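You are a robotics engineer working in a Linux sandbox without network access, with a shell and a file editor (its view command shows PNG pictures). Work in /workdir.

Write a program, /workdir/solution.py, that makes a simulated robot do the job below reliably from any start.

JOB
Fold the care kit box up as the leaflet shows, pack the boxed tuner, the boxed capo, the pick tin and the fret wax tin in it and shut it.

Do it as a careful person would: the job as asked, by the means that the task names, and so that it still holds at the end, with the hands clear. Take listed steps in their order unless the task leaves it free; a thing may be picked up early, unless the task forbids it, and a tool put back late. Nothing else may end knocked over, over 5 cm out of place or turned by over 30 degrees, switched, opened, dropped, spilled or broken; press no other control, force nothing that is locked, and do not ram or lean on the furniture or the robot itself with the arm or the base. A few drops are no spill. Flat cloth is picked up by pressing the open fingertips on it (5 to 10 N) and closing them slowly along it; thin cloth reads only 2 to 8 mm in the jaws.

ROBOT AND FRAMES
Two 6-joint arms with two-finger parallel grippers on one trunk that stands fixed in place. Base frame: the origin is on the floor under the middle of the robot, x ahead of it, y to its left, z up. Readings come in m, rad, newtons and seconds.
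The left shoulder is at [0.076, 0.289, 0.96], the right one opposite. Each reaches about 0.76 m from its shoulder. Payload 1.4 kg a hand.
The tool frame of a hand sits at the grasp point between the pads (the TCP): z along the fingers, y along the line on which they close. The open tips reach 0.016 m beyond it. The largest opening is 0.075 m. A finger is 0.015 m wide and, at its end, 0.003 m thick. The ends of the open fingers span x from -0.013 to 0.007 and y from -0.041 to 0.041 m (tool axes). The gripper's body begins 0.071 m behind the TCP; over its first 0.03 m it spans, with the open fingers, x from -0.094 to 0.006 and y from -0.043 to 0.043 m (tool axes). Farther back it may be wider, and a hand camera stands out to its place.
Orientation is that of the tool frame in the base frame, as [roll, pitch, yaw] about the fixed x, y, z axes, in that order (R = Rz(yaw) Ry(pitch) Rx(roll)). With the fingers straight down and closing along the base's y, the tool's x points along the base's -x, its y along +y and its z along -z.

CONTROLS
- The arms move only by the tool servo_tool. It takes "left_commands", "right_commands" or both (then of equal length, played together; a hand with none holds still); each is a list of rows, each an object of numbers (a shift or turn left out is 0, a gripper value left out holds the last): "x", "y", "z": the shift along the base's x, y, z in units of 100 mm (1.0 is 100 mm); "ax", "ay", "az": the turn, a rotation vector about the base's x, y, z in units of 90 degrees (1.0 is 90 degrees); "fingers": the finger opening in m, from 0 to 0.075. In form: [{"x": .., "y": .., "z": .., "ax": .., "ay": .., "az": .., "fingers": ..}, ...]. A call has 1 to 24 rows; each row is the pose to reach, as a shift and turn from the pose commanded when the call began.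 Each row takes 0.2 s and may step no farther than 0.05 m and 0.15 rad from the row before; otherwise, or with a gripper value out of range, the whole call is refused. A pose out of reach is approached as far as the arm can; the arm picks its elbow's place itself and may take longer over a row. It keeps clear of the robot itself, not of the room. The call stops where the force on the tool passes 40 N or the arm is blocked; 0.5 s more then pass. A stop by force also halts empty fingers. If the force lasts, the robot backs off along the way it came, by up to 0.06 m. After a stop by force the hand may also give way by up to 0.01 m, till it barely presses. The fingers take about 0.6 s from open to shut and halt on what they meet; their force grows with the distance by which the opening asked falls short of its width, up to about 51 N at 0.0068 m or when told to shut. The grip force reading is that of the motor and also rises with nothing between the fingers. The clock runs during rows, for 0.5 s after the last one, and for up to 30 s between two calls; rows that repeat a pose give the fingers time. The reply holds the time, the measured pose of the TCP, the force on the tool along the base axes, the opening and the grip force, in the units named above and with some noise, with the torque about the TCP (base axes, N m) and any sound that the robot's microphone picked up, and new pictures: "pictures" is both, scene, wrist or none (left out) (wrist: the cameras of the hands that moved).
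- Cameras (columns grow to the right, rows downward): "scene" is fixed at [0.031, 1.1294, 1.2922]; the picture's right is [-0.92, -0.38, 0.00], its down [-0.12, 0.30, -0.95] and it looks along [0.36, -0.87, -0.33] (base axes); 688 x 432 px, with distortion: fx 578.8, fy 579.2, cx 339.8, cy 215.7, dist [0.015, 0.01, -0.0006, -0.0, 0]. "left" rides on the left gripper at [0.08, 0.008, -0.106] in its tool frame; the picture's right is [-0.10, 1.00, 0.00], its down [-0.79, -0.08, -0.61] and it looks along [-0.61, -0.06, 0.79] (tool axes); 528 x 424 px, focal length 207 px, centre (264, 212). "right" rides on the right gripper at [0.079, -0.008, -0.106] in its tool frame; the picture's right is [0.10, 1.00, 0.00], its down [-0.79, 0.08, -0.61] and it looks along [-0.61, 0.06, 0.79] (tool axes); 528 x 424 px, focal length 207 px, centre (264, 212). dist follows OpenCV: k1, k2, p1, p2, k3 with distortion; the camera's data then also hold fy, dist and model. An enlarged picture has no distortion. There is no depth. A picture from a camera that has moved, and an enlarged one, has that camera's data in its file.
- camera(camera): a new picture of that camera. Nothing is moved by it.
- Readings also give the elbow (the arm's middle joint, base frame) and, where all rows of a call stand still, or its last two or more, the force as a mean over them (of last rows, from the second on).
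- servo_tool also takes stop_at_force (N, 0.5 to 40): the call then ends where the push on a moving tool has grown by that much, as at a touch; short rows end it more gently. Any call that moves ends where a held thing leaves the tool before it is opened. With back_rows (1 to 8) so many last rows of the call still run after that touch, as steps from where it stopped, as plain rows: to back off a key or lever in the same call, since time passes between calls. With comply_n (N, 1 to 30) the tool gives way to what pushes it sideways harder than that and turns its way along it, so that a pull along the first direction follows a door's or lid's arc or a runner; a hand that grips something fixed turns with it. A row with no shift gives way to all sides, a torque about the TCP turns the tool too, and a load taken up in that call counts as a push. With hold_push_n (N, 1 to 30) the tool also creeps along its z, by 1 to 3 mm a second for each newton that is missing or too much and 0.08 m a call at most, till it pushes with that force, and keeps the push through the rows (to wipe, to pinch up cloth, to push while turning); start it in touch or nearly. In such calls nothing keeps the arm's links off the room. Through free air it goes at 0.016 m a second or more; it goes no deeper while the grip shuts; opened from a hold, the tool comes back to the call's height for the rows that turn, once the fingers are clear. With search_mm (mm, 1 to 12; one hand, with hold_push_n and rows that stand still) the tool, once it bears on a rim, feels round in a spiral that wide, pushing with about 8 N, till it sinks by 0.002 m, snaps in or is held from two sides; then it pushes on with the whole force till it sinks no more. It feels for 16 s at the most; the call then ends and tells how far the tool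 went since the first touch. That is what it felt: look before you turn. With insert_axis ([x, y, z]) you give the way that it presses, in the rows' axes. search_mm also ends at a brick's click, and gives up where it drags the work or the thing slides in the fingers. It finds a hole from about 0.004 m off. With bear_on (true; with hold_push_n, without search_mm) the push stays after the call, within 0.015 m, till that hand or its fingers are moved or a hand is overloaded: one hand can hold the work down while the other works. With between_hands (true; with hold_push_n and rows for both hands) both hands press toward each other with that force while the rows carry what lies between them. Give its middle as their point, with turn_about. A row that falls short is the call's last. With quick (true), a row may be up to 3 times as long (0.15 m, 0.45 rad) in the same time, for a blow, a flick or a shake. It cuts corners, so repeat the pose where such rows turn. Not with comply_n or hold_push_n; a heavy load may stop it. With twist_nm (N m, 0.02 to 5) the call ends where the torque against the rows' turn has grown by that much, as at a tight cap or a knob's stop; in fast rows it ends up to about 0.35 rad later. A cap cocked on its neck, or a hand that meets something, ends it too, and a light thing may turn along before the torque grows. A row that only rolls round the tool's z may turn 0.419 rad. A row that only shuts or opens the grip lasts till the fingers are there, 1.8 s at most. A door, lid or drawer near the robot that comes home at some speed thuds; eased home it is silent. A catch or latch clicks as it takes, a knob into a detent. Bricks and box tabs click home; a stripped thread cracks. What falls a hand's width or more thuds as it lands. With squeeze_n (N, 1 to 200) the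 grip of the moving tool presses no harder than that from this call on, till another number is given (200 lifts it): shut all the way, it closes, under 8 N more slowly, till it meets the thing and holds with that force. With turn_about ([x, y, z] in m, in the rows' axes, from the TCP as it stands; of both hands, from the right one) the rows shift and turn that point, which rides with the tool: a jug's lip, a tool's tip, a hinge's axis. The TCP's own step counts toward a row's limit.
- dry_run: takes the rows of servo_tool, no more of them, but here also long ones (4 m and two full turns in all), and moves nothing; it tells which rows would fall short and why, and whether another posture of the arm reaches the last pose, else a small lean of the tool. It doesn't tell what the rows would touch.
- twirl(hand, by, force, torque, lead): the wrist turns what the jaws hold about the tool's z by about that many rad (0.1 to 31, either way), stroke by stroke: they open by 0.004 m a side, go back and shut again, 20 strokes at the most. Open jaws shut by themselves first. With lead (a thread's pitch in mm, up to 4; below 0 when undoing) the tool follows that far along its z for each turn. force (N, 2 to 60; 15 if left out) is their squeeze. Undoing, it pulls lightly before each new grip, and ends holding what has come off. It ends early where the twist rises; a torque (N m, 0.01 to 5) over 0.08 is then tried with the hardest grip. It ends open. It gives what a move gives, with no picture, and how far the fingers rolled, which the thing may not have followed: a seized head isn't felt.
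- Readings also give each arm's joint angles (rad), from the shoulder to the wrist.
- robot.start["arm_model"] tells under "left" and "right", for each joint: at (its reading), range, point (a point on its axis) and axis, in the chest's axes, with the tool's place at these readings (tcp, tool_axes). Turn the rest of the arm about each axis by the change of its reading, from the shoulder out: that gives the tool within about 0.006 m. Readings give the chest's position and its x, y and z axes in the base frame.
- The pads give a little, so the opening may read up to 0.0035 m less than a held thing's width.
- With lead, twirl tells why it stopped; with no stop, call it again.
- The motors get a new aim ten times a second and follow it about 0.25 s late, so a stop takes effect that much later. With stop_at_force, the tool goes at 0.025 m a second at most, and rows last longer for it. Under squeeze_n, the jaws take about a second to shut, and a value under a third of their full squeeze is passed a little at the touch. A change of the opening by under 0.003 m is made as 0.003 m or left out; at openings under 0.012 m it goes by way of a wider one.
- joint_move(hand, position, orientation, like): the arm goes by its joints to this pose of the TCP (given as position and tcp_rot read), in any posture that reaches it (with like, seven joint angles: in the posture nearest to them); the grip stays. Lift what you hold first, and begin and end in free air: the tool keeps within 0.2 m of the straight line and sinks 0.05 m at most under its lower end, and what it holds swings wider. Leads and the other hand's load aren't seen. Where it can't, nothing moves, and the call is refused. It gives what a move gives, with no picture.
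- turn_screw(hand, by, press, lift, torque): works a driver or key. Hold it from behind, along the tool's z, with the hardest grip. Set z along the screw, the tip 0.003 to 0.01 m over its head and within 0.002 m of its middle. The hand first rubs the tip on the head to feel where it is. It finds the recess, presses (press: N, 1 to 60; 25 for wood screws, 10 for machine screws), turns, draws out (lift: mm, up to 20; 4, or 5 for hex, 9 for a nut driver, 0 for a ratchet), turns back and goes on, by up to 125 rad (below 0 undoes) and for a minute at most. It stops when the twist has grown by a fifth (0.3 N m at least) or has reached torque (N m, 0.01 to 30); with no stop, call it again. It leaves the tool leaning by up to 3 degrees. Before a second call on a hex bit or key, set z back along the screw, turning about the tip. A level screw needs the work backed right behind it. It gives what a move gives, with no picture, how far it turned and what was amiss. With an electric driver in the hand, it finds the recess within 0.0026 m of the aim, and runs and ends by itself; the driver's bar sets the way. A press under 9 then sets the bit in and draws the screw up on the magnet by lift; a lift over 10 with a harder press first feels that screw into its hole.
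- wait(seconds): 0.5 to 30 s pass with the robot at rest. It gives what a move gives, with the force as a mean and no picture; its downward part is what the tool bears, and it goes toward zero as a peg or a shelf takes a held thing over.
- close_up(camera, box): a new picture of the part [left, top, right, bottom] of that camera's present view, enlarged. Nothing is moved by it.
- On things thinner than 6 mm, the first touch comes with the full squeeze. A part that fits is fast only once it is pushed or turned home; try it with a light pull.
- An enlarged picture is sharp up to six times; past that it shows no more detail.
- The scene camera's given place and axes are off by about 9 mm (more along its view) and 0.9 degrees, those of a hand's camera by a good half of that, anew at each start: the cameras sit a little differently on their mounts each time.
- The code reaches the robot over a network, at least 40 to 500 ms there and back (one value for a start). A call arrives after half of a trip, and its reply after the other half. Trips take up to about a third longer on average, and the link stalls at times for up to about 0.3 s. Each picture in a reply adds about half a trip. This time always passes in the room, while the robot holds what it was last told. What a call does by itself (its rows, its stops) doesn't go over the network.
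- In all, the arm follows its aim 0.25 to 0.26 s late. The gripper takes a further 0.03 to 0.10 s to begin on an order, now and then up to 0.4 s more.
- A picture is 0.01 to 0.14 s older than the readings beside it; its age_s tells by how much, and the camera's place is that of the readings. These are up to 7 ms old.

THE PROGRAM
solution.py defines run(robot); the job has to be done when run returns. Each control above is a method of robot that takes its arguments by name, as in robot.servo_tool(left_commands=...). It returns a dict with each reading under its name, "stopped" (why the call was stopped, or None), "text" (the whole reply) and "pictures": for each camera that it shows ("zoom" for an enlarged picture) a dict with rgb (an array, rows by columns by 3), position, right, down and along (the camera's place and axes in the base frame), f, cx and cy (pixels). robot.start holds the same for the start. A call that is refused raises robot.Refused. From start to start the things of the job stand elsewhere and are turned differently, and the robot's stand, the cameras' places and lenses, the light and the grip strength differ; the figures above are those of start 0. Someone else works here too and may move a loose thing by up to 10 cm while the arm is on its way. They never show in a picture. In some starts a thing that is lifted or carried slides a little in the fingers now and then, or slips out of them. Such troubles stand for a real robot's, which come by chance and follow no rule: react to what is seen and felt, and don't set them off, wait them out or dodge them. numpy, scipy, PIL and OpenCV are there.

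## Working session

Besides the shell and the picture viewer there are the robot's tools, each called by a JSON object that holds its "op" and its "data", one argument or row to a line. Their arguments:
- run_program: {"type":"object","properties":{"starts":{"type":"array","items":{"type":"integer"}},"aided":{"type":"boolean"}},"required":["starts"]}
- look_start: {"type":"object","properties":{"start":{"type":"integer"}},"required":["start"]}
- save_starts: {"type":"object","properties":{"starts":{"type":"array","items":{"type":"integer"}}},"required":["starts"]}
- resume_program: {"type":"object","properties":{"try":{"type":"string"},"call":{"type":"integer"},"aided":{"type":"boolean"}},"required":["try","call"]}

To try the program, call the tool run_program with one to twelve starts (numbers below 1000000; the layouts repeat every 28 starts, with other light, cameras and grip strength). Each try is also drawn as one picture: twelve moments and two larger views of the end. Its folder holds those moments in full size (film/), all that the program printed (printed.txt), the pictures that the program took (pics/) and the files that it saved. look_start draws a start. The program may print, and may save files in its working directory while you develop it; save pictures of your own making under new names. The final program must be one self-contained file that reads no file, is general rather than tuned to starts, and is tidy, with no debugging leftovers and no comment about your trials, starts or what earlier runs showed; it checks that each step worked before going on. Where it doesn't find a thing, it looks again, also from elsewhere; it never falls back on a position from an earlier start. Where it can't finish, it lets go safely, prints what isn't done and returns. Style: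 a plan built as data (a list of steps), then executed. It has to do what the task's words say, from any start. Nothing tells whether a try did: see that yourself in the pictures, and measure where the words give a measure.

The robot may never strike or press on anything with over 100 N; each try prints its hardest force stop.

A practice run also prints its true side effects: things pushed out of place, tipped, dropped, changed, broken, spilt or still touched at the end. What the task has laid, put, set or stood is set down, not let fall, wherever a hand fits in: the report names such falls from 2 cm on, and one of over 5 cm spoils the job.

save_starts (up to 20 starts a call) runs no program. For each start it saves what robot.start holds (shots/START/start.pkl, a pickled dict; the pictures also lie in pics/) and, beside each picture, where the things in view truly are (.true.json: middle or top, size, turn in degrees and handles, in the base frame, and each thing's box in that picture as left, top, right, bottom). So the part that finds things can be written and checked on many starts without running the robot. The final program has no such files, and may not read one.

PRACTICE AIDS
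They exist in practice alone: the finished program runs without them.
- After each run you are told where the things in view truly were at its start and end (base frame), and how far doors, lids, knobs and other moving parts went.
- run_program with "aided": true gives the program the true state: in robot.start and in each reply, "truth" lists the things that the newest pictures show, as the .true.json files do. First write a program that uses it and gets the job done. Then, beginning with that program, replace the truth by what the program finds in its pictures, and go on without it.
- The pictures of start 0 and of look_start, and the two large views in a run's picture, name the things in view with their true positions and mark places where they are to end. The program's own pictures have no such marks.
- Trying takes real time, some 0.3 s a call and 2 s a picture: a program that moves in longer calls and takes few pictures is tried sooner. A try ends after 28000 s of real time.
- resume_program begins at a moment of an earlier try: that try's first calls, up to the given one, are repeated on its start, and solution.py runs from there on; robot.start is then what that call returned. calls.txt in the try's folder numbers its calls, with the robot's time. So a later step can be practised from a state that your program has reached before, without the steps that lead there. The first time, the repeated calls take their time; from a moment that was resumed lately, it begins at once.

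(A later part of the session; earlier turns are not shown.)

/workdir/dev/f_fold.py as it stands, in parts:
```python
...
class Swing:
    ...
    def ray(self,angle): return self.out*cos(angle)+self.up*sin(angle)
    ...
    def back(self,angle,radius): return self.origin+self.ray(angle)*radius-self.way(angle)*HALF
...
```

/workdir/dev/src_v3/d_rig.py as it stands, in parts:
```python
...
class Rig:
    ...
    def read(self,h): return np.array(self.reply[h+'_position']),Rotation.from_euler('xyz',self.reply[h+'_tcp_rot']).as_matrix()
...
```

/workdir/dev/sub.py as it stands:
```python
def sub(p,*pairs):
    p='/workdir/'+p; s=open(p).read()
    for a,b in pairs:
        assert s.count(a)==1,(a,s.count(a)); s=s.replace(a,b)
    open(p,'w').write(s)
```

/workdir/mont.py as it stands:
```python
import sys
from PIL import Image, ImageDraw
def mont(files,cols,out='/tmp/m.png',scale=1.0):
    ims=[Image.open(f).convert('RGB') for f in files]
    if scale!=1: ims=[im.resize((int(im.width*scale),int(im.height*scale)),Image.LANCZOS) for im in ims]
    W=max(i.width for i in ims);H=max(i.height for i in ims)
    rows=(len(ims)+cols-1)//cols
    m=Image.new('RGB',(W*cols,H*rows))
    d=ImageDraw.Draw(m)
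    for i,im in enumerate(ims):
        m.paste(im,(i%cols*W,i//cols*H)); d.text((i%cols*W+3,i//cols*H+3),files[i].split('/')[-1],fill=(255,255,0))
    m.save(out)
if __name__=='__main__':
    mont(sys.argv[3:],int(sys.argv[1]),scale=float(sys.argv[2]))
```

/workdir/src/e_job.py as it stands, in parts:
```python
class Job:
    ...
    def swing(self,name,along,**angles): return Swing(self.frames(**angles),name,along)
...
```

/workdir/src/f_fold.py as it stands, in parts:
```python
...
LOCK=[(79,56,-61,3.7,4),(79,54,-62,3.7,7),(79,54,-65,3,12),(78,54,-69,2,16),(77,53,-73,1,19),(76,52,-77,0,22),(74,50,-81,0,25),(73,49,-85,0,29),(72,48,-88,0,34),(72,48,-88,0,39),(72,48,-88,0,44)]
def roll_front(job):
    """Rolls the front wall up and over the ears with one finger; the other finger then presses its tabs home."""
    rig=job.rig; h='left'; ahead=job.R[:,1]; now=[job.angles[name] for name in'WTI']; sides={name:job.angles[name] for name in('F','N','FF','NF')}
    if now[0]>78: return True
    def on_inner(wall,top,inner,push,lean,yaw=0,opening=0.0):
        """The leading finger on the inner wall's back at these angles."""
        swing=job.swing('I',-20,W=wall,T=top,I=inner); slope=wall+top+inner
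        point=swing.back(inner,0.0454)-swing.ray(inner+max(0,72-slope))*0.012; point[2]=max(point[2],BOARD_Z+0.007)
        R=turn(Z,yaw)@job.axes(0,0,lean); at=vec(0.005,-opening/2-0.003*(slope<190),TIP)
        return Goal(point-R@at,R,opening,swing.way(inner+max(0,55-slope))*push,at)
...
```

{"op": "resume_program", "data": {
  "try": "090_start2",
  "call": 376,
  "aided": true
}}

```text
start 2: the program ran to its end; ended at 1150 s after 109 calls; force stops 0; side effects: none; picture: runs/094_start2/film.png
truly, at the start (base frame, m): care kit box middle [0.434, -0.042, 0.754], turned -179.0 degrees; boxed tuner middle [0.517, 0.292, 0.764], turned -43.0 degrees; care kit box inside top [0.435, -0.044, 0.756], turned -179.0 degrees; boxed capo middle [0.418, 0.317, 0.758], turned -43.0 degrees; pick tin middle [0.567, -0.355, 0.761], turned 9.0 degrees; fret wax tin middle [0.496, -0.499, 0.755], turned 2.0 degrees; care kit box right back ear middle [0.325, -0.143, 0.754], turned to 0.0 degrees (shut 90.0, open 0.0); care kit box right lid wing middle [0.336, -0.242, 0.754], turned to 0.0 degrees (shut 90.0, open 0.0); care kit box back wall middle [0.435, -0.143, 0.754], turned to -0.0 degrees (shut 90.0, open 0.0); care kit box lid middle [0.436, -0.238, 0.754], turned to 0.0 degrees (shut 90.0, open 0.0); packing board middle [0.435, -0.089, 0.746], turned -89.0 degrees; care kit box right side middle [0.324, -0.043, 0.754], turned to 0.0 degrees (shut 90.0, open 0.0); care kit box right front ear middle [0.323, 0.059, 0.754], turned to -0.0 degrees (shut 90.0, open 0.0); care kit box lid flap middle [0.437, -0.329, 0.754], turned to 0.0 degrees (shut 90.0, open 0.0); care kit box left lid wing middle [0.537, -0.24, 0.754], turned to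 0.0 degrees (shut 90.0, open 0.0); care kit box left back ear middle [0.546, -0.141, 0.754], turned to 0.0 degrees (shut 90.0, open 0.0)
truly, at the end (base frame, m): care kit box middle [0.392, 0.035, 0.755], turned -179.0 degrees; boxed tuner middle [0.337, 0.386, 0.751], turned 30.0 degrees; care kit box inside top [0.392, 0.033, 0.756], turned -179.0 degrees; boxed capo middle [0.418, 0.321, 0.758], turned -42.0 degrees; pick tin middle [0.434, -0.436, 0.761], turned -111.0 degrees; fret wax tin middle [0.494, -0.503, 0.749], turned 3.0 degrees; care kit box lid flap middle [0.399, -0.252, 0.755], turned to 0.2 degrees (shut 90.0, open 0.0); care kit box right lid wing middle [0.296, -0.167, 0.755], turned to 0.2 degrees (shut 90.0, open 0.0); care kit box lid middle [0.397, -0.162, 0.754], turned to 0.8 degrees (shut 90.0, open 0.0); care kit box wall top middle [0.39, 0.108, 0.803], turned to 79.0 degrees (shut 90.0, open 0.0); care kit box front wall middle [0.39, 0.112, 0.779], turned to 89.5 degrees (shut 90.0, open 0.0); care kit box inner wall middle [0.39, 0.105, 0.78], turned to 100.0 degrees (shut 90.0, open 0.0); care kit box left lid wing middle [0.497, -0.162, 0.755], turned to 0.2 degrees (shut 90.0, open 0.0); packing board middle [0.435, -0.088, 0.746], turned -89.0 degrees; care kit box back wall middle [0.394, -0.066, 0.755], turned to -1.1 degrees (shut 90.0, open 0.0); care kit box right back ear middle [0.334, -0.044, 0.779], turned to 81.7 degrees (shut 90.0, open 0.0)
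truly, parts that move: care kit box right back ear turns from 90 (shut) to 0 (open) degrees: 0 at the start, 0 to 84.1 on the way, 81.7 at the end; care kit box right lid wing turns from 90 (shut) to 0 (open) degrees: 0 at the start, 0 to 0.3 on the way, 0.2 at the end; care kit box back wall turns from 90 (shut) to 0 (open) degrees: -0 at the start, -1.4 to 0.1 on the way, -1.1 at the end; care kit box lid turns from 90 (shut) to 0 (open) degrees: 0 at the start, -0.1 to 1.8 on the way, 0.8 at the end; care kit box right side turns from 90 (shut) to 0 (open) degrees: 0 at the start, 0 to 89.9 on the way, 89.8 at the end; care kit box right front ear turns from 90 (shut) to 0 (open) degrees: -0 at the start, -0 to 103.7 on the way, 89.6 at the end; care kit box lid flap turns from 90 (shut) to 0 (open) degrees: 0 at the start, 0 to 0.2 on the way, 0.2 at the end; care kit box left lid wing turns from 90 (shut) to 0 (open) degrees: 0 at the start, 0 to 0.2 on the way, 0.2 at the end
steps 17 calls 481 123s []
```

{"op": "resume_program", "data": {
  "try": "089_start5",
  "call": 314,
  "aided": true
}}

```text
start 5: the program ran to its end; ended at 1449 s after 458 calls; force stops 0; side effects: none; picture: runs/095_start5/film.png
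truly, at the start (base frame, m): care kit box middle [0.417, 0.104, 0.754], turned 174.0 degrees; boxed tuner middle [0.397, 0.391, 0.764], turned 69.0 degrees; care kit box inside top [0.416, 0.102, 0.756], turned 174.0 degrees; boxed capo middle [0.312, 0.437, 0.756], turned -149.0 degrees; pick tin middle [0.507, -0.235, 0.761], turned -177.0 degrees; fret wax tin middle [0.251, -0.259, 0.762], turned 22.0 degrees; care kit box right lid wing middle [0.297, -0.084, 0.754], turned to 0.0 degrees (shut 90.0, open 0.0); care kit box lid middle [0.397, -0.091, 0.754], turned to 0.0 degrees (shut 90.0, open 0.0); care kit box inner wall middle [0.432, 0.258, 0.754], turned to 0.0 degrees (shut 90.0, open 0.0); care kit box right front ear middle [0.317, 0.217, 0.754], turned to -0.0 degrees (shut 90.0, open 0.0); care kit box right back ear middle [0.297, 0.015, 0.754], turned to 0.0 degrees (shut 90.0, open 0.0); care kit box wall top middle [0.43, 0.231, 0.754], turned to -0.0 degrees (shut 90.0, open 0.0); care kit box back wall middle [0.407, 0.004, 0.754], turned to -0.0 degrees (shut 90.0, open 0.0); care kit box front wall middle [0.427, 0.204, 0.754], turned to -0.0 degrees (shut 90.0, open 0.0); care kit box lid flap middle [0.388, -0.182, 0.754], turned to 0.0 degrees (shut 90.0, open 0.0); packing board middle [0.385, 0.018, 0.746], turned -89.0 degrees
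truly, at the end (base frame, m): care kit box middle [0.374, -0.003, 0.755], turned -176.0 degrees; boxed tuner middle [0.397, 0.392, 0.764], turned 69.0 degrees; care kit box inside top [0.374, -0.005, 0.756], turned -176.0 degrees; boxed capo middle [0.311, 0.44, 0.749], turned -150.0 degrees; pick tin middle [0.395, -0.421, 0.748], turned 138.0 degrees; fret wax tin middle [0.313, -0.421, 0.749], turned -83.0 degrees; care kit box lid flap middle [0.393, -0.29, 0.755], turned to 0.2 degrees (shut 90.0, open 0.0); care kit box right lid wing middle [0.287, -0.208, 0.755], turned to 0.3 degrees (shut 90.0, open 0.0); care kit box lid middle [0.387, -0.199, 0.754], turned to 0.0 degrees (shut 90.0, open 0.0); yellow plug middle [0.335, 0.663, 0.747], turned 168.0 degrees; yellow plug middle [0.295, 0.663, 0.747], turned 119.0 degrees; blue plug middle [0.365, 0.663, 0.747], turned 31.0 degrees; red plug middle [0.265, 0.663, 0.747], turned 171.0 degrees; care kit box inner wall middle [0.365, 0.144, 0.775], turned to 45.1 degrees (shut 90.0, open 0.0); blue plug middle [0.405, 0.663, 0.747], turned 170.0 degrees; care kit box left lid wing middle [0.487, -0.195, 0.755], turned to 0.2 degrees (shut 90.0, open 0.0)
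truly, parts that move: care kit box right lid wing turns from 90 (shut) to 0 (open) degrees: 0 at the start, 0 to 0.3 on the way, 0.3 at the end; care kit box lid turns from 90 (shut) to 0 (open) degrees: 0 at the start, -0.1 to 0.1 on the way, 0 at the end; care kit box inner wall turns from 90 (shut) to 0 (open) degrees: 0 at the start, -0.1 to 83.4 on the way, 45.1 at the end; care kit box right front ear turns from 90 (shut) to 0 (open) degrees: -0 at the start, -2 to 141 on the way, 82.4 at the end; care kit box right back ear turns from 90 (shut) to 0 (open) degrees: 0 at the start, -0.1 to 144.6 on the way, 84.8 at the end; care kit box wall top turns from 90 (shut) to 0 (open) degrees: -0 at the start, -0 to 11.1 on the way, 0.6 at the end; care kit box back wall turns from 90 (shut) to 0 (open) degrees: -0 at the start, -0.5 to 0.3 on the way, -0 at the end; care kit box front wall turns from 90 (shut) to 0 (open) degrees: -0 at the start, -0.4 to 16.1 on the way, 2.4 at the end
FAILED 16 roll the front wall over
steps 16 calls 767 392s ['roll the front wall over x5']
```

```bash
cd /workdir && ./fl 094 | head -12; echo; ./fl 095 | head -24
```

```text
16 roll the front wall over call 376 0s
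 f 385 l W=48 T=3 I=86 [-20 91 62 is [-22 90 62 [-5 1 2 [391 31 -178.0
 f 387 l W=63 T=4 I=91 [-20 73 60 is [-20 72 61 [-4 3 2 [391 31 -178.0
 f 389 l W=75 T=5 I=95 [-20 58 54 is [-20 58 56 [-4 3 6 [391 31 -178.0
 f 391 l W=79 T=5 I=96 [-20 56 52 is [-20 53 54 [-3 3 10 [391 31 -178.0
 f 393 l W=82 T=5 I=97 [-20 54 51 is [-19 52 52 [-3 2 10 [391 32 -178.0
 f 402 l W=83 T=7 I=106 [-20 50 47 is [-20 54 46 [4 -3 1 [390 31 -178.0
 f 405 l W=85 T=6 I=105 [-20 46 43 is [-20 47 45 [-4 3 4 [390 31 -178.0
 f 407 l W=87 T=7 I=110 [-20 44 40 is [-20 46 41 [-4 3 4 [390 31 -178.0
 f 409 l W=90 T=8 I=121 [-20 48 33 is [-20 48 33 [-4 3 5 [390 31 -178.0
 f 411 l W=90 T=10 I=122 [-20 49 32 is [-21 48 30 [3 -4 5 [390 31 -178.0
 f 416 l W=90 T=9 I=122 [-20 49 32 is [-21 47 31 [-3 -2 -0 [391 32 -178.0

16 roll the front wall over call 314 0s
 f 324 l W=10 T=10 I=78 [-20 127 40 is [-20 124 40 [1 3 -4 [390 35 -179.0
 f 326 l W=16 T=11 I=82 [-20 113 52 is [-20 115 50 [1 4 -3 [390 35 -179.0
 f 330 l W=0 T=0 I=45 [-20 95 61 is [-19 95 63 [-2 -0 2 [390 35 -179.0
 f 333 l W=0 T=0 I=45 [-20 75 64 is [-19 76 63 [-5 2 2 [391 36 -179.0
 f 335 l W=0 T=0 I=45 [-20 59 61 is [-19 60 61 [-4 2 -0 [391 36 -179.0
 f 337 l W=0 T=0 I=45 [-20 57 61 is [-19 57 60 [-5 2 0 [391 36 -179.0
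 f 340 l W=0 T=0 I=45 [-20 54 52 is [-20 56 51 [-4 3 1 [391 36 -179.0
 f 347 l W=1 T=0 I=44 [-20 50 48 is [-20 50 49 [-4 4 0 [384 25 -178.0
 f 349 l W=1 T=0 I=44 [-20 46 45 is [-21 46 45 [-4 4 -0 [384 25 -178.0
 f 351 l W=1 T=0 I=44 [-20 44 40 is [-20 47 41 [-4 4 0 [384 25 -178.0
 f 355 l W=1 T=0 I=44 [-20 48 33 is [-19 50 33 [-5 3 1 [384 25 -178.0
 f 358 l W=1 T=0 I=44 [-20 49 32 is [-21 47 30 [-1 1 -2 [384 25 -178.0
 f 361 l W=1 T=0 I=44 [-20 49 32 is [-21 49 32 [2 -4 -2 [384 25 -178.0
 f 364 l W=1 T=0 I=44 [-20 49 32 is [-20 49 32 [2 -4 -2 [384 25 -178.0
 f 366 l W=1 T=0 I=44 [-20 49 32 is [-20 47 31 [-1 0 -2 [384 25 -178.0
 f 368 l W=1 T=0 I=44 [-20 49 32 is [-19 47 32 [2 -2 -2 [384 25 -178.0
 f 370 l W=1 T=0 I=44 [-20 49 32 is [-19 49 33 [0 -1 -3 [384 25 -178.0
 f 372 l W=1 T=0 I=44 [-20 49 32 is [-20 50 32 [2 -2 -2 [384 25 -178.0
 f 375 l W=1 T=0 I=44 [-20 49 32 is [-18 49 33 [2 -2 -3 [384 25 -178.0
 f 377 l W=1 T=0 I=44 [-20 49 31 is [-20 47 32 [-2 4 1 [384 25 -178.0
 f 381 l W=1 T=0 I=44 [-20 52 28 is [-19 52 27 [-0 0 -3 [384 25 -178.0
 f 383 l W=1 T=0 I=44 [37 79 56 is [34 78 53 [2 -4 -0 [384 26 -178.0
 f 387 l W=1 T=0 I=44 [37 79 54 is [36 77 47 [-0 2 2 [384 26 -178.0
```

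```bash
cd /workdir && ./mk "CHEAT=False" 090_start2 "17:FIRST=16;STOP=17;FWATCH='W T I'" 089_start5 "16:STOP=17;FWATCH='W T I'" 089_start4 "14:STOP=17;FWATCH='W T I'" 089_start10 "16:STOP=18;FWATCH='W T I'"; python3 mont.py 3 0.7 runs/095_start5/x_324.jpg runs/095_start5/x_326.jpg runs/095_start5/x_330.jpg; sed -n '/^16 roll/,/ f 330/p' runs/095_start5/log.txt | cut -c1-110
```

```text
16 roll the front wall over call 314 0s
    # 315 servo r19 [337, -415, 950] F[-4, 1, -2] o75  
    # 316 servo l13 [364, 234, 821] F[2, 1, 1] o0  
    # 317 servo l2 [364, 234, 821] F[-3, -1, 1] o0  
  317 confirm [0.2, 1.4, 0.0] [1, 4, 0]
    # 318 servo r24 [386, -2, 775] F[1, 1, 2] o0  
    # 319 servo r6 [389, -1, 764] F[-4, -4, 18] o0  
    # 320 servo r2 [387, -2, 762] F[-3, -4, 26] o0  
    # 321 servo l18 [367, 167, 808] F[0, 3, -2] o0  
    # 322 servo l2 [367, 165, 809] F[0, 3, -2] o0  
    # 323 servo l2 [368, 166, 811] F[1, 3, -4] o0  
   f 324 l True W=10 T=10 I=78 want [-20. 127.  40.] is [-20. 124.  40.] [ 1.  3. -4.] [390.  35.] -179.0
    # 325 servo l2 [369, 156, 822] F[1, 4, -3] o0  
   f 326 l True W=16 T=11 I=82 want [-20. 113.  52.] is [-20. 115.  50.] [ 1.  4. -3.] [390.  35.] -179.0
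    # 327 servo l2 [368, 131, 833] F[1, 0, -3] o0  
    # 328 servo l2 [369, 134, 836] F[-4, 0, 0] o0  
    # 329 servo l2 [369, 135, 835] F[-2, 0, 2] o0  
   f 330 l True W=0 T=0 I=45 want [-20.  95.  61.] is [-19.  95.  63.] [-2. -0.  2.] [390.  35.] -179.0resume 090_start2 call 376
resume 089_start5 call 314
resume 089_start4 call 330
resume 089_start10 call 292
```

View /tmp/m.png

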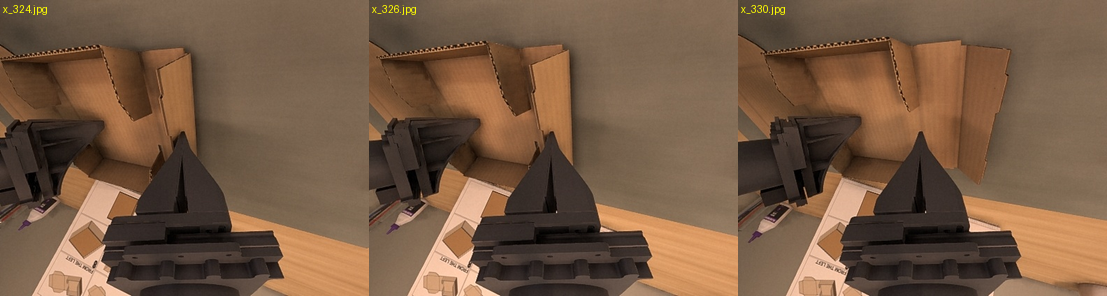

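{"op": "resume_program", "data": {
  "try": "089_start10",
  "call": 292,
  "aided": true
}}

```text
start 10: the program ran to its end; ended at 899 s after 116 calls; force stops 0; side effects: none; picture: runs/096_start10/film.png
truly, at the start (base frame, m): care kit box middle [0.423, 0.015, 0.754], turned -178.0 degrees; boxed tuner middle [0.451, 0.339, 0.764], turned 111.0 degrees; care kit box inside top [0.423, 0.014, 0.756], turned -178.0 degrees; boxed capo middle [0.307, 0.292, 0.762], turned -53.0 degrees; pick tin middle [0.38, -0.401, 0.761], turned 11.0 degrees; fret wax tin middle [0.298, -0.387, 0.762], turned -26.0 degrees; care kit box right front ear middle [0.309, 0.114, 0.754], turned to -0.0 degrees (shut 90.0, open 0.0); care kit box right lid wing middle [0.329, -0.187, 0.754], turned to 0.0 degrees (shut 90.0, open 0.0); care kit box lid middle [0.429, -0.181, 0.754], turned to 0.0 degrees (shut 90.0, open 0.0); care kit box right back ear middle [0.316, -0.088, 0.754], turned to 0.0 degrees (shut 90.0, open 0.0); care kit box wall top middle [0.419, 0.143, 0.754], turned to -0.0 degrees (shut 90.0, open 0.0); care kit box inner wall middle [0.418, 0.17, 0.754], turned to 0.0 degrees (shut 90.0, open 0.0); care kit box front wall middle [0.42, 0.116, 0.754], turned to -0.0 degrees (shut 90.0, open 0.0); care kit box back wall middle [0.426, -0.085, 0.754], turned to -0.0 degrees (shut 90.0, open 0.0); care kit box lid flap middle [0.432, -0.272, 0.754], turned to 0.0 degrees (shut 90.0, open 0.0); care kit box right side middle [0.313, 0.012, 0.754], turned to 0.0 degrees (shut 90.0, open 0.0)
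truly, at the end (base frame, m): care kit box middle [0.406, 0.024, 0.755], turned -177.0 degrees; boxed tuner middle [0.451, 0.339, 0.764], turned 111.0 degrees; care kit box inside top [0.406, 0.022, 0.756], turned -177.0 degrees; boxed capo middle [0.328, 0.311, 0.762], turned -1.0 degrees; pick tin middle [0.379, -0.401, 0.761], turned 11.0 degrees; fret wax tin middle [0.298, -0.386, 0.762], turned -26.0 degrees; care kit box lid flap middle [0.423, -0.263, 0.755], turned to 0.2 degrees (shut 90.0, open 0.0); care kit box right lid wing middle [0.318, -0.181, 0.755], turned to 0.2 degrees (shut 90.0, open 0.0); care kit box lid middle [0.418, -0.172, 0.754], turned to 0.8 degrees (shut 90.0, open 0.0); care kit box wall top middle [0.401, 0.097, 0.803], turned to 80.0 degrees (shut 90.0, open 0.0); care kit box front wall middle [0.401, 0.1, 0.779], turned to 89.5 degrees (shut 90.0, open 0.0); care kit box inner wall middle [0.402, 0.093, 0.78], turned to 99.0 degrees (shut 90.0, open 0.0); care kit box left lid wing middle [0.518, -0.169, 0.755], turned to 0.1 degrees (shut 90.0, open 0.0); care kit box back wall middle [0.412, -0.077, 0.755], turned to -1.1 degrees (shut 90.0, open 0.0); care kit box right back ear middle [0.351, -0.057, 0.779], turned to 81.4 degrees (shut 90.0, open 0.0); teal t-shirt middle [0.608, -0.681, 0.772], its own corners (two of the hem, then the upper outer ends) [[0.529, -0.685, 0.741], [0.601, -0.677, 0.741], [0.657, -0.779, 0.741], [0.553, -0.604, 0.741]], the middle of its top edge [0.692, -0.703, 0.745], 20% lying open
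truly, parts that move: care kit box right front ear turns from 90 (shut) to 0 (open) degrees: -0 at the start, -1.3 to 138.8 on the way, 89.6 at the end; care kit box right lid wing turns from 90 (shut) to 0 (open) degrees: 0 at the start, 0 to 0.3 on the way, 0.2 at the end; care kit box lid turns from 90 (shut) to 0 (open) degrees: 0 at the start, -0.2 to 1 on the way, 0.8 at the end; care kit box right back ear turns from 90 (shut) to 0 (open) degrees: 0 at the start, -0.5 to 138.4 on the way, 81.4 at the end; care kit box wall top turns from 90 (shut) to 0 (open) degrees: -0 at the start, -0 to 80.6 on the way, 80 at the end; care kit box inner wall turns from 90 (shut) to 0 (open) degrees: 0 at the start, 0 to 139.1 on the way, 99 at the end; care kit box front wall turns from 90 (shut) to 0 (open) degrees: -0 at the start, -0.4 to 90.7 on the way, 89.5 at the end; care kit box back wall turns from 90 (shut) to 0 (open) degrees: -0 at the start, -1.3 to 0.3 on the way, -1.1 at the end
steps 18 calls 404 104s []
```

```bash
cd /workdir && ./fl 096 | head -12;  sed -n '/^16 roll/,/ f 308/p' runs/096_start10/log.txt | grep '# ' | tail -9 | cut -c1-110; ./sm 096
```

```text
16 roll the front wall over call 292 0s
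 f 302 l W=10 T=11 I=60 [-20 134 40 is [-22 132 41 [-3 2 1 [404 21 -176.0
 f 305 l W=22 T=12 I=59 [-20 121 54 is [-20 122 54 [3 2 -1 [404 21 -176.0
 f 309 l W=38 T=11 I=62 [-20 102 65 is [-18 103 65 [2 3 3 [405 21 -176.0
 f 312 l W=57 T=12 I=65 [-20 80 70 is [-18 78 70 [-3 4 2 [405 21 -176.0
 f 314 l W=67 T=12 I=69 [-20 62 69 is [-18 63 68 [-3 3 4 [405 21 -176.0
 f 316 l W=68 T=12 I=82 [-20 57 62 is [-18 58 61 [-2 3 4 [405 21 -176.0
 f 321 l W=73 T=12 I=102 [-20 54 52 is [-19 52 48 [5 -2 8 [405 21 -176.0
 f 330 l W=73 T=11 I=104 [-20 50 48 is [-20 54 47 [4 -2 5 [404 21 -176.0
 f 332 l W=81 T=9 I=102 [-20 46 45 is [-22 44 46 [-2 4 4 [404 20 -176.0
 f 334 l W=83 T=9 I=108 [-20 44 40 is [-22 43 42 [-3 3 3 [403 20 -176.0
 f 337 l W=86 T=10 I=120 [-20 48 33 is [-20 45 33 [-3 1 4 [403 21 -176.0
    # 400 servo r23 [350, 100, 871] F[-2, -3, 0] o75  
    # 401 servo r2 [350, 100, 871] F[-2, -4, 0] o75  
    # 402 servo r24 [344, -428, 950] F[4, -1, 1] o75  
    # 403 servo l16 [395, 136, 869] F[0, 0, 2] o75  
    # 404 servo l2 [395, 136, 869] F[0, 1, 2] o75  
    # 405 servo l6 [395, 146, 883] F[0, 0, -3] o75  
    # 406 servo r6 [344, -428, 968] F[0, 0, -2] o75  
    # 407 servo l15 [352, 425, 950] F[2, 0, -1] o75  
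    # 408 servo r6 [343, -428, 953] F[1, 0, 1] o75  
== 096_start10 |16: <f 302 l True W=10 T=11 I=60 want [-20. 134.  40.] is [-22. 132.  41.] [-3.  2.  1.] [404.  21.] -176.0> <f 305 l True W=22 T=12 I=59 want [-20. 121.  54.] is [-20. 122.  54.] [ 3.  2. -1.] [404.  21.] -176.0> <f 309 l True W=38 T=11 I=62 want [-20. 102.  65.] is [-18. 103.  65.] [2. 3. 3.] [405.  21.] -176.0> <f 312 l True W=57 T=12 I=65 want [-20.  80.  70.] is [-18.  78.  70.] [-3.  4.  2.] [405.  21.] -176.0> <f 314 l True W=67 T=12 I=69 want [-20.  62.  69.] is [-18.  63.  68.] [-3.  3.  4.] [405.  21.] -176.0> <f 316 l True W=68 T=12 I=82 want [-20.  57.  62.] is [-18.  58.  61.] [-2.  3.  4.] [405.  21.] -176.0> <f 321 l True W=73 T=12 I=102 want [-20.  54.  52.] is [-19.  52.  48.] [ 5. -2.  8.] [405.  21.] -176.0> <f 330 l True W=73 T=11 I=104 want [-20.  50.  48.] is [-20.  54.  47.] [ 4. -2.  5.] [404.  21.] -176.0> <f 332 l True W=81 T=9 I=102 want [-20.  46.  45.] is [-22.  44.  46.] [-2.  4.  4.] [404.  20.] -176.0> <f 334 l True W=83 T=9 I=108 want [-20.  44.  40.] is [-22.  43.  42.] [-3.  3.  3.] [403.  20.] -176.0> <f 337 l True W=86 T=10 I=120 want [-20.  48.  33.] is [-20.  45.  33.] [-3.  1.  4.] [403.  21.] -176.0> <f 342 l True W=87 T=9 I=123 want [-20.  49.  32.] is [-21.  47.  32.] [-2. -2.  1.] [403.  21.] -176.0> <f 347 l True W=86 T=9 I=124 want [-20.  49.  32.] is [-23.  50.  32.] [ 0. -4.  2.] [403.  21.] -176.0> <f 349 l True W=87 T=9 I=127 want [-20.  49.  32.] is [-23.  50.  31.] [-1. -8.  2.] [404.  21.] -176.0> <f 351 l True W=87 T=8 I=128 want [-20.  49.  32.] is [-20.  50.  31.] [-0. -6. -0.] [404.  21.] -176.0> <f 356 l True W=86 T=8 I=125 want [-20.  49.  32.] is [-17.  50.  34.] [ 3. -4.  1.] [404.  22.] -176.0> <f 358 l True W=86 T=8 I=125 want [-20.  49.  32.]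 is [-20.  49.  32.] [-3.  0.  1.] [404.  22.] -176.0> <f 363 l True W=85 T=9 I=124 want [-20.  49.  32.] is [-22.  48.  31.] [-2. -2.  3.] [404.  22.] -176.0> <f 366 l True W=85 T=8 I=124 want [-20.  49.  32.] is [-18.  48.  32.] [-4. -1.  2.] [404.  22.] -176.0> <f 371 l True W=85 T=7 I=124 want [-20.  49.  31.] is [-16.  49.  32.] [-1.  1.  6.] [404.  22.] -176.0> <f 376 l True W=88 T=8 I=133 want [-20.  52.  28.] is [-19.  50.  27.] [ 6. -6.  1.] [404.  22.] -176.0> <f 381 l True W=90 T=12 I=139 want [37. 79. 56.] is [36. 77. 51.] [-3. -6.  9.] [404.  23.] -176.0> <f 383 l True W=91 T=14 I=138 want [37. 79. 54.] is [36. 77. 51.] [ -4. -10.  14.] [404.  23.] -176.0> <f 385 l True W=91 T=19 I=137 want [37. 79. 54.] is [35. 77. 49.] [ -6. -10.  19.] [404.  23.] -176.0> <f 387 l True W=91 T=28 I=133 want [37. 78. 54.] is [36. 76. 48.] [ -8. -10.  24.] [404.  23.] -176.0> <f 389 l True W=91 T=44 I=127 want [37. 77. 53.] is [38. 74. 47.] [-9. -9. 25.] [405.  24.] -176.0> <>> 391 heard click, click> <f 394 l True W=90 T=80 I=100 want [37. 76. 52.] is [40. 71. 45.] [-6. -6. 22.] [406.  24.] -177.0> W=90/90,I=99/99 |17:
```

```bash
cd /workdir && ./sm 089 | grep -o '|4:[^|]*' ; cat > /tmp/e.py <<'E'
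exec(open('/workdir/dev/sub.py').read())
sub('src/f_fold.py',
("""        point=swing.back(inner,0.0454)-swing.ray(inner+max(0,72-slope))*0.012;""","""        inset=0.012+np.interp(now[2],(28,40),(0,INSET))*np.interp(wall,(40,74),(now[0]<8,0))
        point=swing.back(inner,0.0454)-swing.ray(inner+max(0,72-slope))*inset;"""),("def roll_front(job):","INSET=0.011\ndef roll_front(job):"))
E
python3 /tmp/e.py; ./mk "CHEAT=False" 089_start5 "16:STOP=17;FWATCH='W T I';PLAN[16]=PLAN[16]._replace(tries=1)" 089_start4 "14:STOP=17;FWATCH='W T I'"
```

```text
|4: I=12/9 I=27/24 
|4: I=15/17 I=29/31 
|4: I=15/16 I=29/31 
|4: I=10/10 I=17/19 I=29/31 
|4: I=5/4 I=17/20 I=43/43 
|4: I=13/15 I=25/27 
|4: I=15/15 I=29/31 resume 089_start5 call 314
resume 089_start4 call 330
```

{"op": "resume_program", "data": {
  "try": "089_start5",
  "call": 314,
  "aided": true
}}

```text
start 5: the program ran to its end; ended at 1007 s after 116 calls; force stops 0; side effects: none; picture: runs/097_start5/film.png
truly, at the start (base frame, m): care kit box middle [0.417, 0.104, 0.754], turned 174.0 degrees; boxed tuner middle [0.397, 0.391, 0.764], turned 69.0 degrees; care kit box inside top [0.416, 0.102, 0.756], turned 174.0 degrees; boxed capo middle [0.312, 0.437, 0.756], turned -149.0 degrees; pick tin middle [0.507, -0.235, 0.761], turned -177.0 degrees; fret wax tin middle [0.251, -0.259, 0.762], turned 22.0 degrees; care kit box right lid wing middle [0.297, -0.084, 0.754], turned to 0.0 degrees (shut 90.0, open 0.0); care kit box lid middle [0.397, -0.091, 0.754], turned to 0.0 degrees (shut 90.0, open 0.0); care kit box inner wall middle [0.432, 0.258, 0.754], turned to 0.0 degrees (shut 90.0, open 0.0); care kit box right front ear middle [0.317, 0.217, 0.754], turned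 to -0.0 degrees (shut 90.0, open 0.0); care kit box right back ear middle [0.297, 0.015, 0.754], turned to 0.0 degrees (shut 90.0, open 0.0); care kit box wall top middle [0.43, 0.231, 0.754], turned to -0.0 degrees (shut 90.0, open 0.0); care kit box back wall middle [0.407, 0.004, 0.754], turned to -0.0 degrees (shut 90.0, open 0.0); care kit box front wall middle [0.427, 0.204, 0.754], turned to -0.0 degrees (shut 90.0, open 0.0); care kit box lid flap middle [0.388, -0.182, 0.754], turned to 0.0 degrees (shut 90.0, open 0.0); packing board middle [0.385, 0.018, 0.746], turned -89.0 degrees
truly, at the end (base frame, m): care kit box middle [0.394, 0.038, 0.754], turned -180.0 degrees; boxed tuner middle [0.397, 0.391, 0.764], turned 69.0 degrees; care kit box inside top [0.394, 0.036, 0.756], turned -180.0 degrees; boxed capo middle [0.311, 0.44, 0.755], turned -149.0 degrees; pick tin middle [0.395, -0.421, 0.748], turned 138.0 degrees; fret wax tin middle [0.313, -0.421, 0.749], turned -83.0 degrees; care kit box lid flap middle [0.394, -0.249, 0.755], turned to 0.2 degrees (shut 90.0, open 0.0); yellow plug middle [0.335, 0.663, 0.747], turned 168.0 degrees; yellow plug middle [0.295, 0.663, 0.747], turned 119.0 degrees; blue plug middle [0.365, 0.663, 0.747], turned 31.0 degrees; red plug middle [0.265, 0.663, 0.747], turned 171.0 degrees; care kit box right lid wing middle [0.294, -0.162, 0.755], turned to 0.2 degrees (shut 90.0, open 0.0); blue plug middle [0.405, 0.663, 0.747], turned 170.0 degrees; care kit box lid middle [0.394, -0.158, 0.754], turned to 0.0 degrees (shut 90.0, open 0.0); red plug middle [0.225, 0.663, 0.747], turned 13.0 degrees; green plug middle [0.435, 0.663, 0.747], turned 130.0 degrees
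truly, parts that move: care kit box right lid wing turns from 90 (shut) to 0 (open) degrees: 0 at the start, 0 to 0.3 on the way, 0.2 at the end; care kit box lid turns from 90 (shut) to 0 (open) degrees: 0 at the start, 0 to 1.3 on the way, 0 at the end; care kit box inner wall turns from 90 (shut) to 0 (open) degrees: 0 at the start, 0 to 139 on the way, 92.8 at the end; care kit box right front ear turns from 90 (shut) to 0 (open) degrees: -0 at the start, -0 to 94.6 on the way, 89.6 at the end; care kit box right back ear turns from 90 (shut) to 0 (open) degrees: 0 at the start, 0 to 85.3 on the way, 85.2 at the end; care kit box wall top turns from 90 (shut) to 0 (open) degrees: -0 at the start, -0 to 87.9 on the way, 86.4 at the end; care kit box back wall turns from 90 (shut) to 0 (open) degrees: -0 at the start, -0 to 0.1 on the way, -0 at the end; care kit box front wall turns from 90 (shut) to 0 (open) degrees: -0 at the start, -0 to 90.7 on the way, 89.4 at the end
steps 17 calls 425 102s []
```

```bash
cd /workdir && ./fl 097 | head -11; ./fl 097 | tail -2
```

```text
16 roll the front wall over call 314 0s
 f 324 l W=8 T=9 I=75 [-20 128 29 is [-22 126 29 [-1 4 -3 [390 35 -179.0
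 f 327 l W=18 T=10 I=74 [-20 118 42 is [-20 120 41 [-1 4 -4 [390 35 -179.0
 f 329 l W=30 T=12 I=81 [-20 102 53 is [-19 103 53 [1 3 -3 [390 35 -179.0
 f 332 l W=51 T=11 I=81 [-20 79 61 is [-18 79 63 [-3 5 2 [390 35 -179.0
 f 334 l W=66 T=11 I=84 [-20 60 61 is [-18 60 60 [-3 3 2 [390 35 -179.0
 f 336 l W=70 T=11 I=83 [-20 57 61 is [-18 56 60 [-4 4 3 [390 35 -179.0
 f 341 l W=75 T=11 I=97 [-20 54 52 is [-18 52 50 [6 -3 10 [390 35 -179.0
 f 349 l W=76 T=11 I=103 [-20 50 48 is [-20 52 47 [4 -1 5 [389 35 -179.0
 f 353 l W=80 T=11 I=103 [-20 46 45 is [-20 48 45 [-0 2 6 [389 35 -179.0
 f 355 l W=82 T=10 I=109 [-20 44 40 is [-22 46 40 [-3 4 4 [389 35 -179.0
 f 414 l False W=91 T=86 I=94 [37 73 49 is [38 71 40 [-5 -7 36 [393 38 -180.0
 425 measure [1, 1, 0] W=90/89 I=99/93 [403.0, 37.0, -0.0] 
```

```bash
cd /workdir && cat > /tmp/e.py <<'E'
exec(open('/workdir/dev/sub.py').read())
sub('src/f_fold.py',("np.interp(now[2],(28,40),(0,INSET))","np.interp(now[2],(18,42),(0.001,0.011))"),("INSET=0.011\n",""))
E
python3 /tmp/e.py; ./mk "CHEAT=False"; export OMP_NUM_THREADS=1 OPENBLAS_NUM_THREADS=1; timeout 300 python3 dev/fake.py 1 2>&1 | tail -3
```

```text
  File "<string>", line 714, in trace
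  File "<string>", line 707, in screened
AttributeError: 'int' object has no attribute 'hidden'
```

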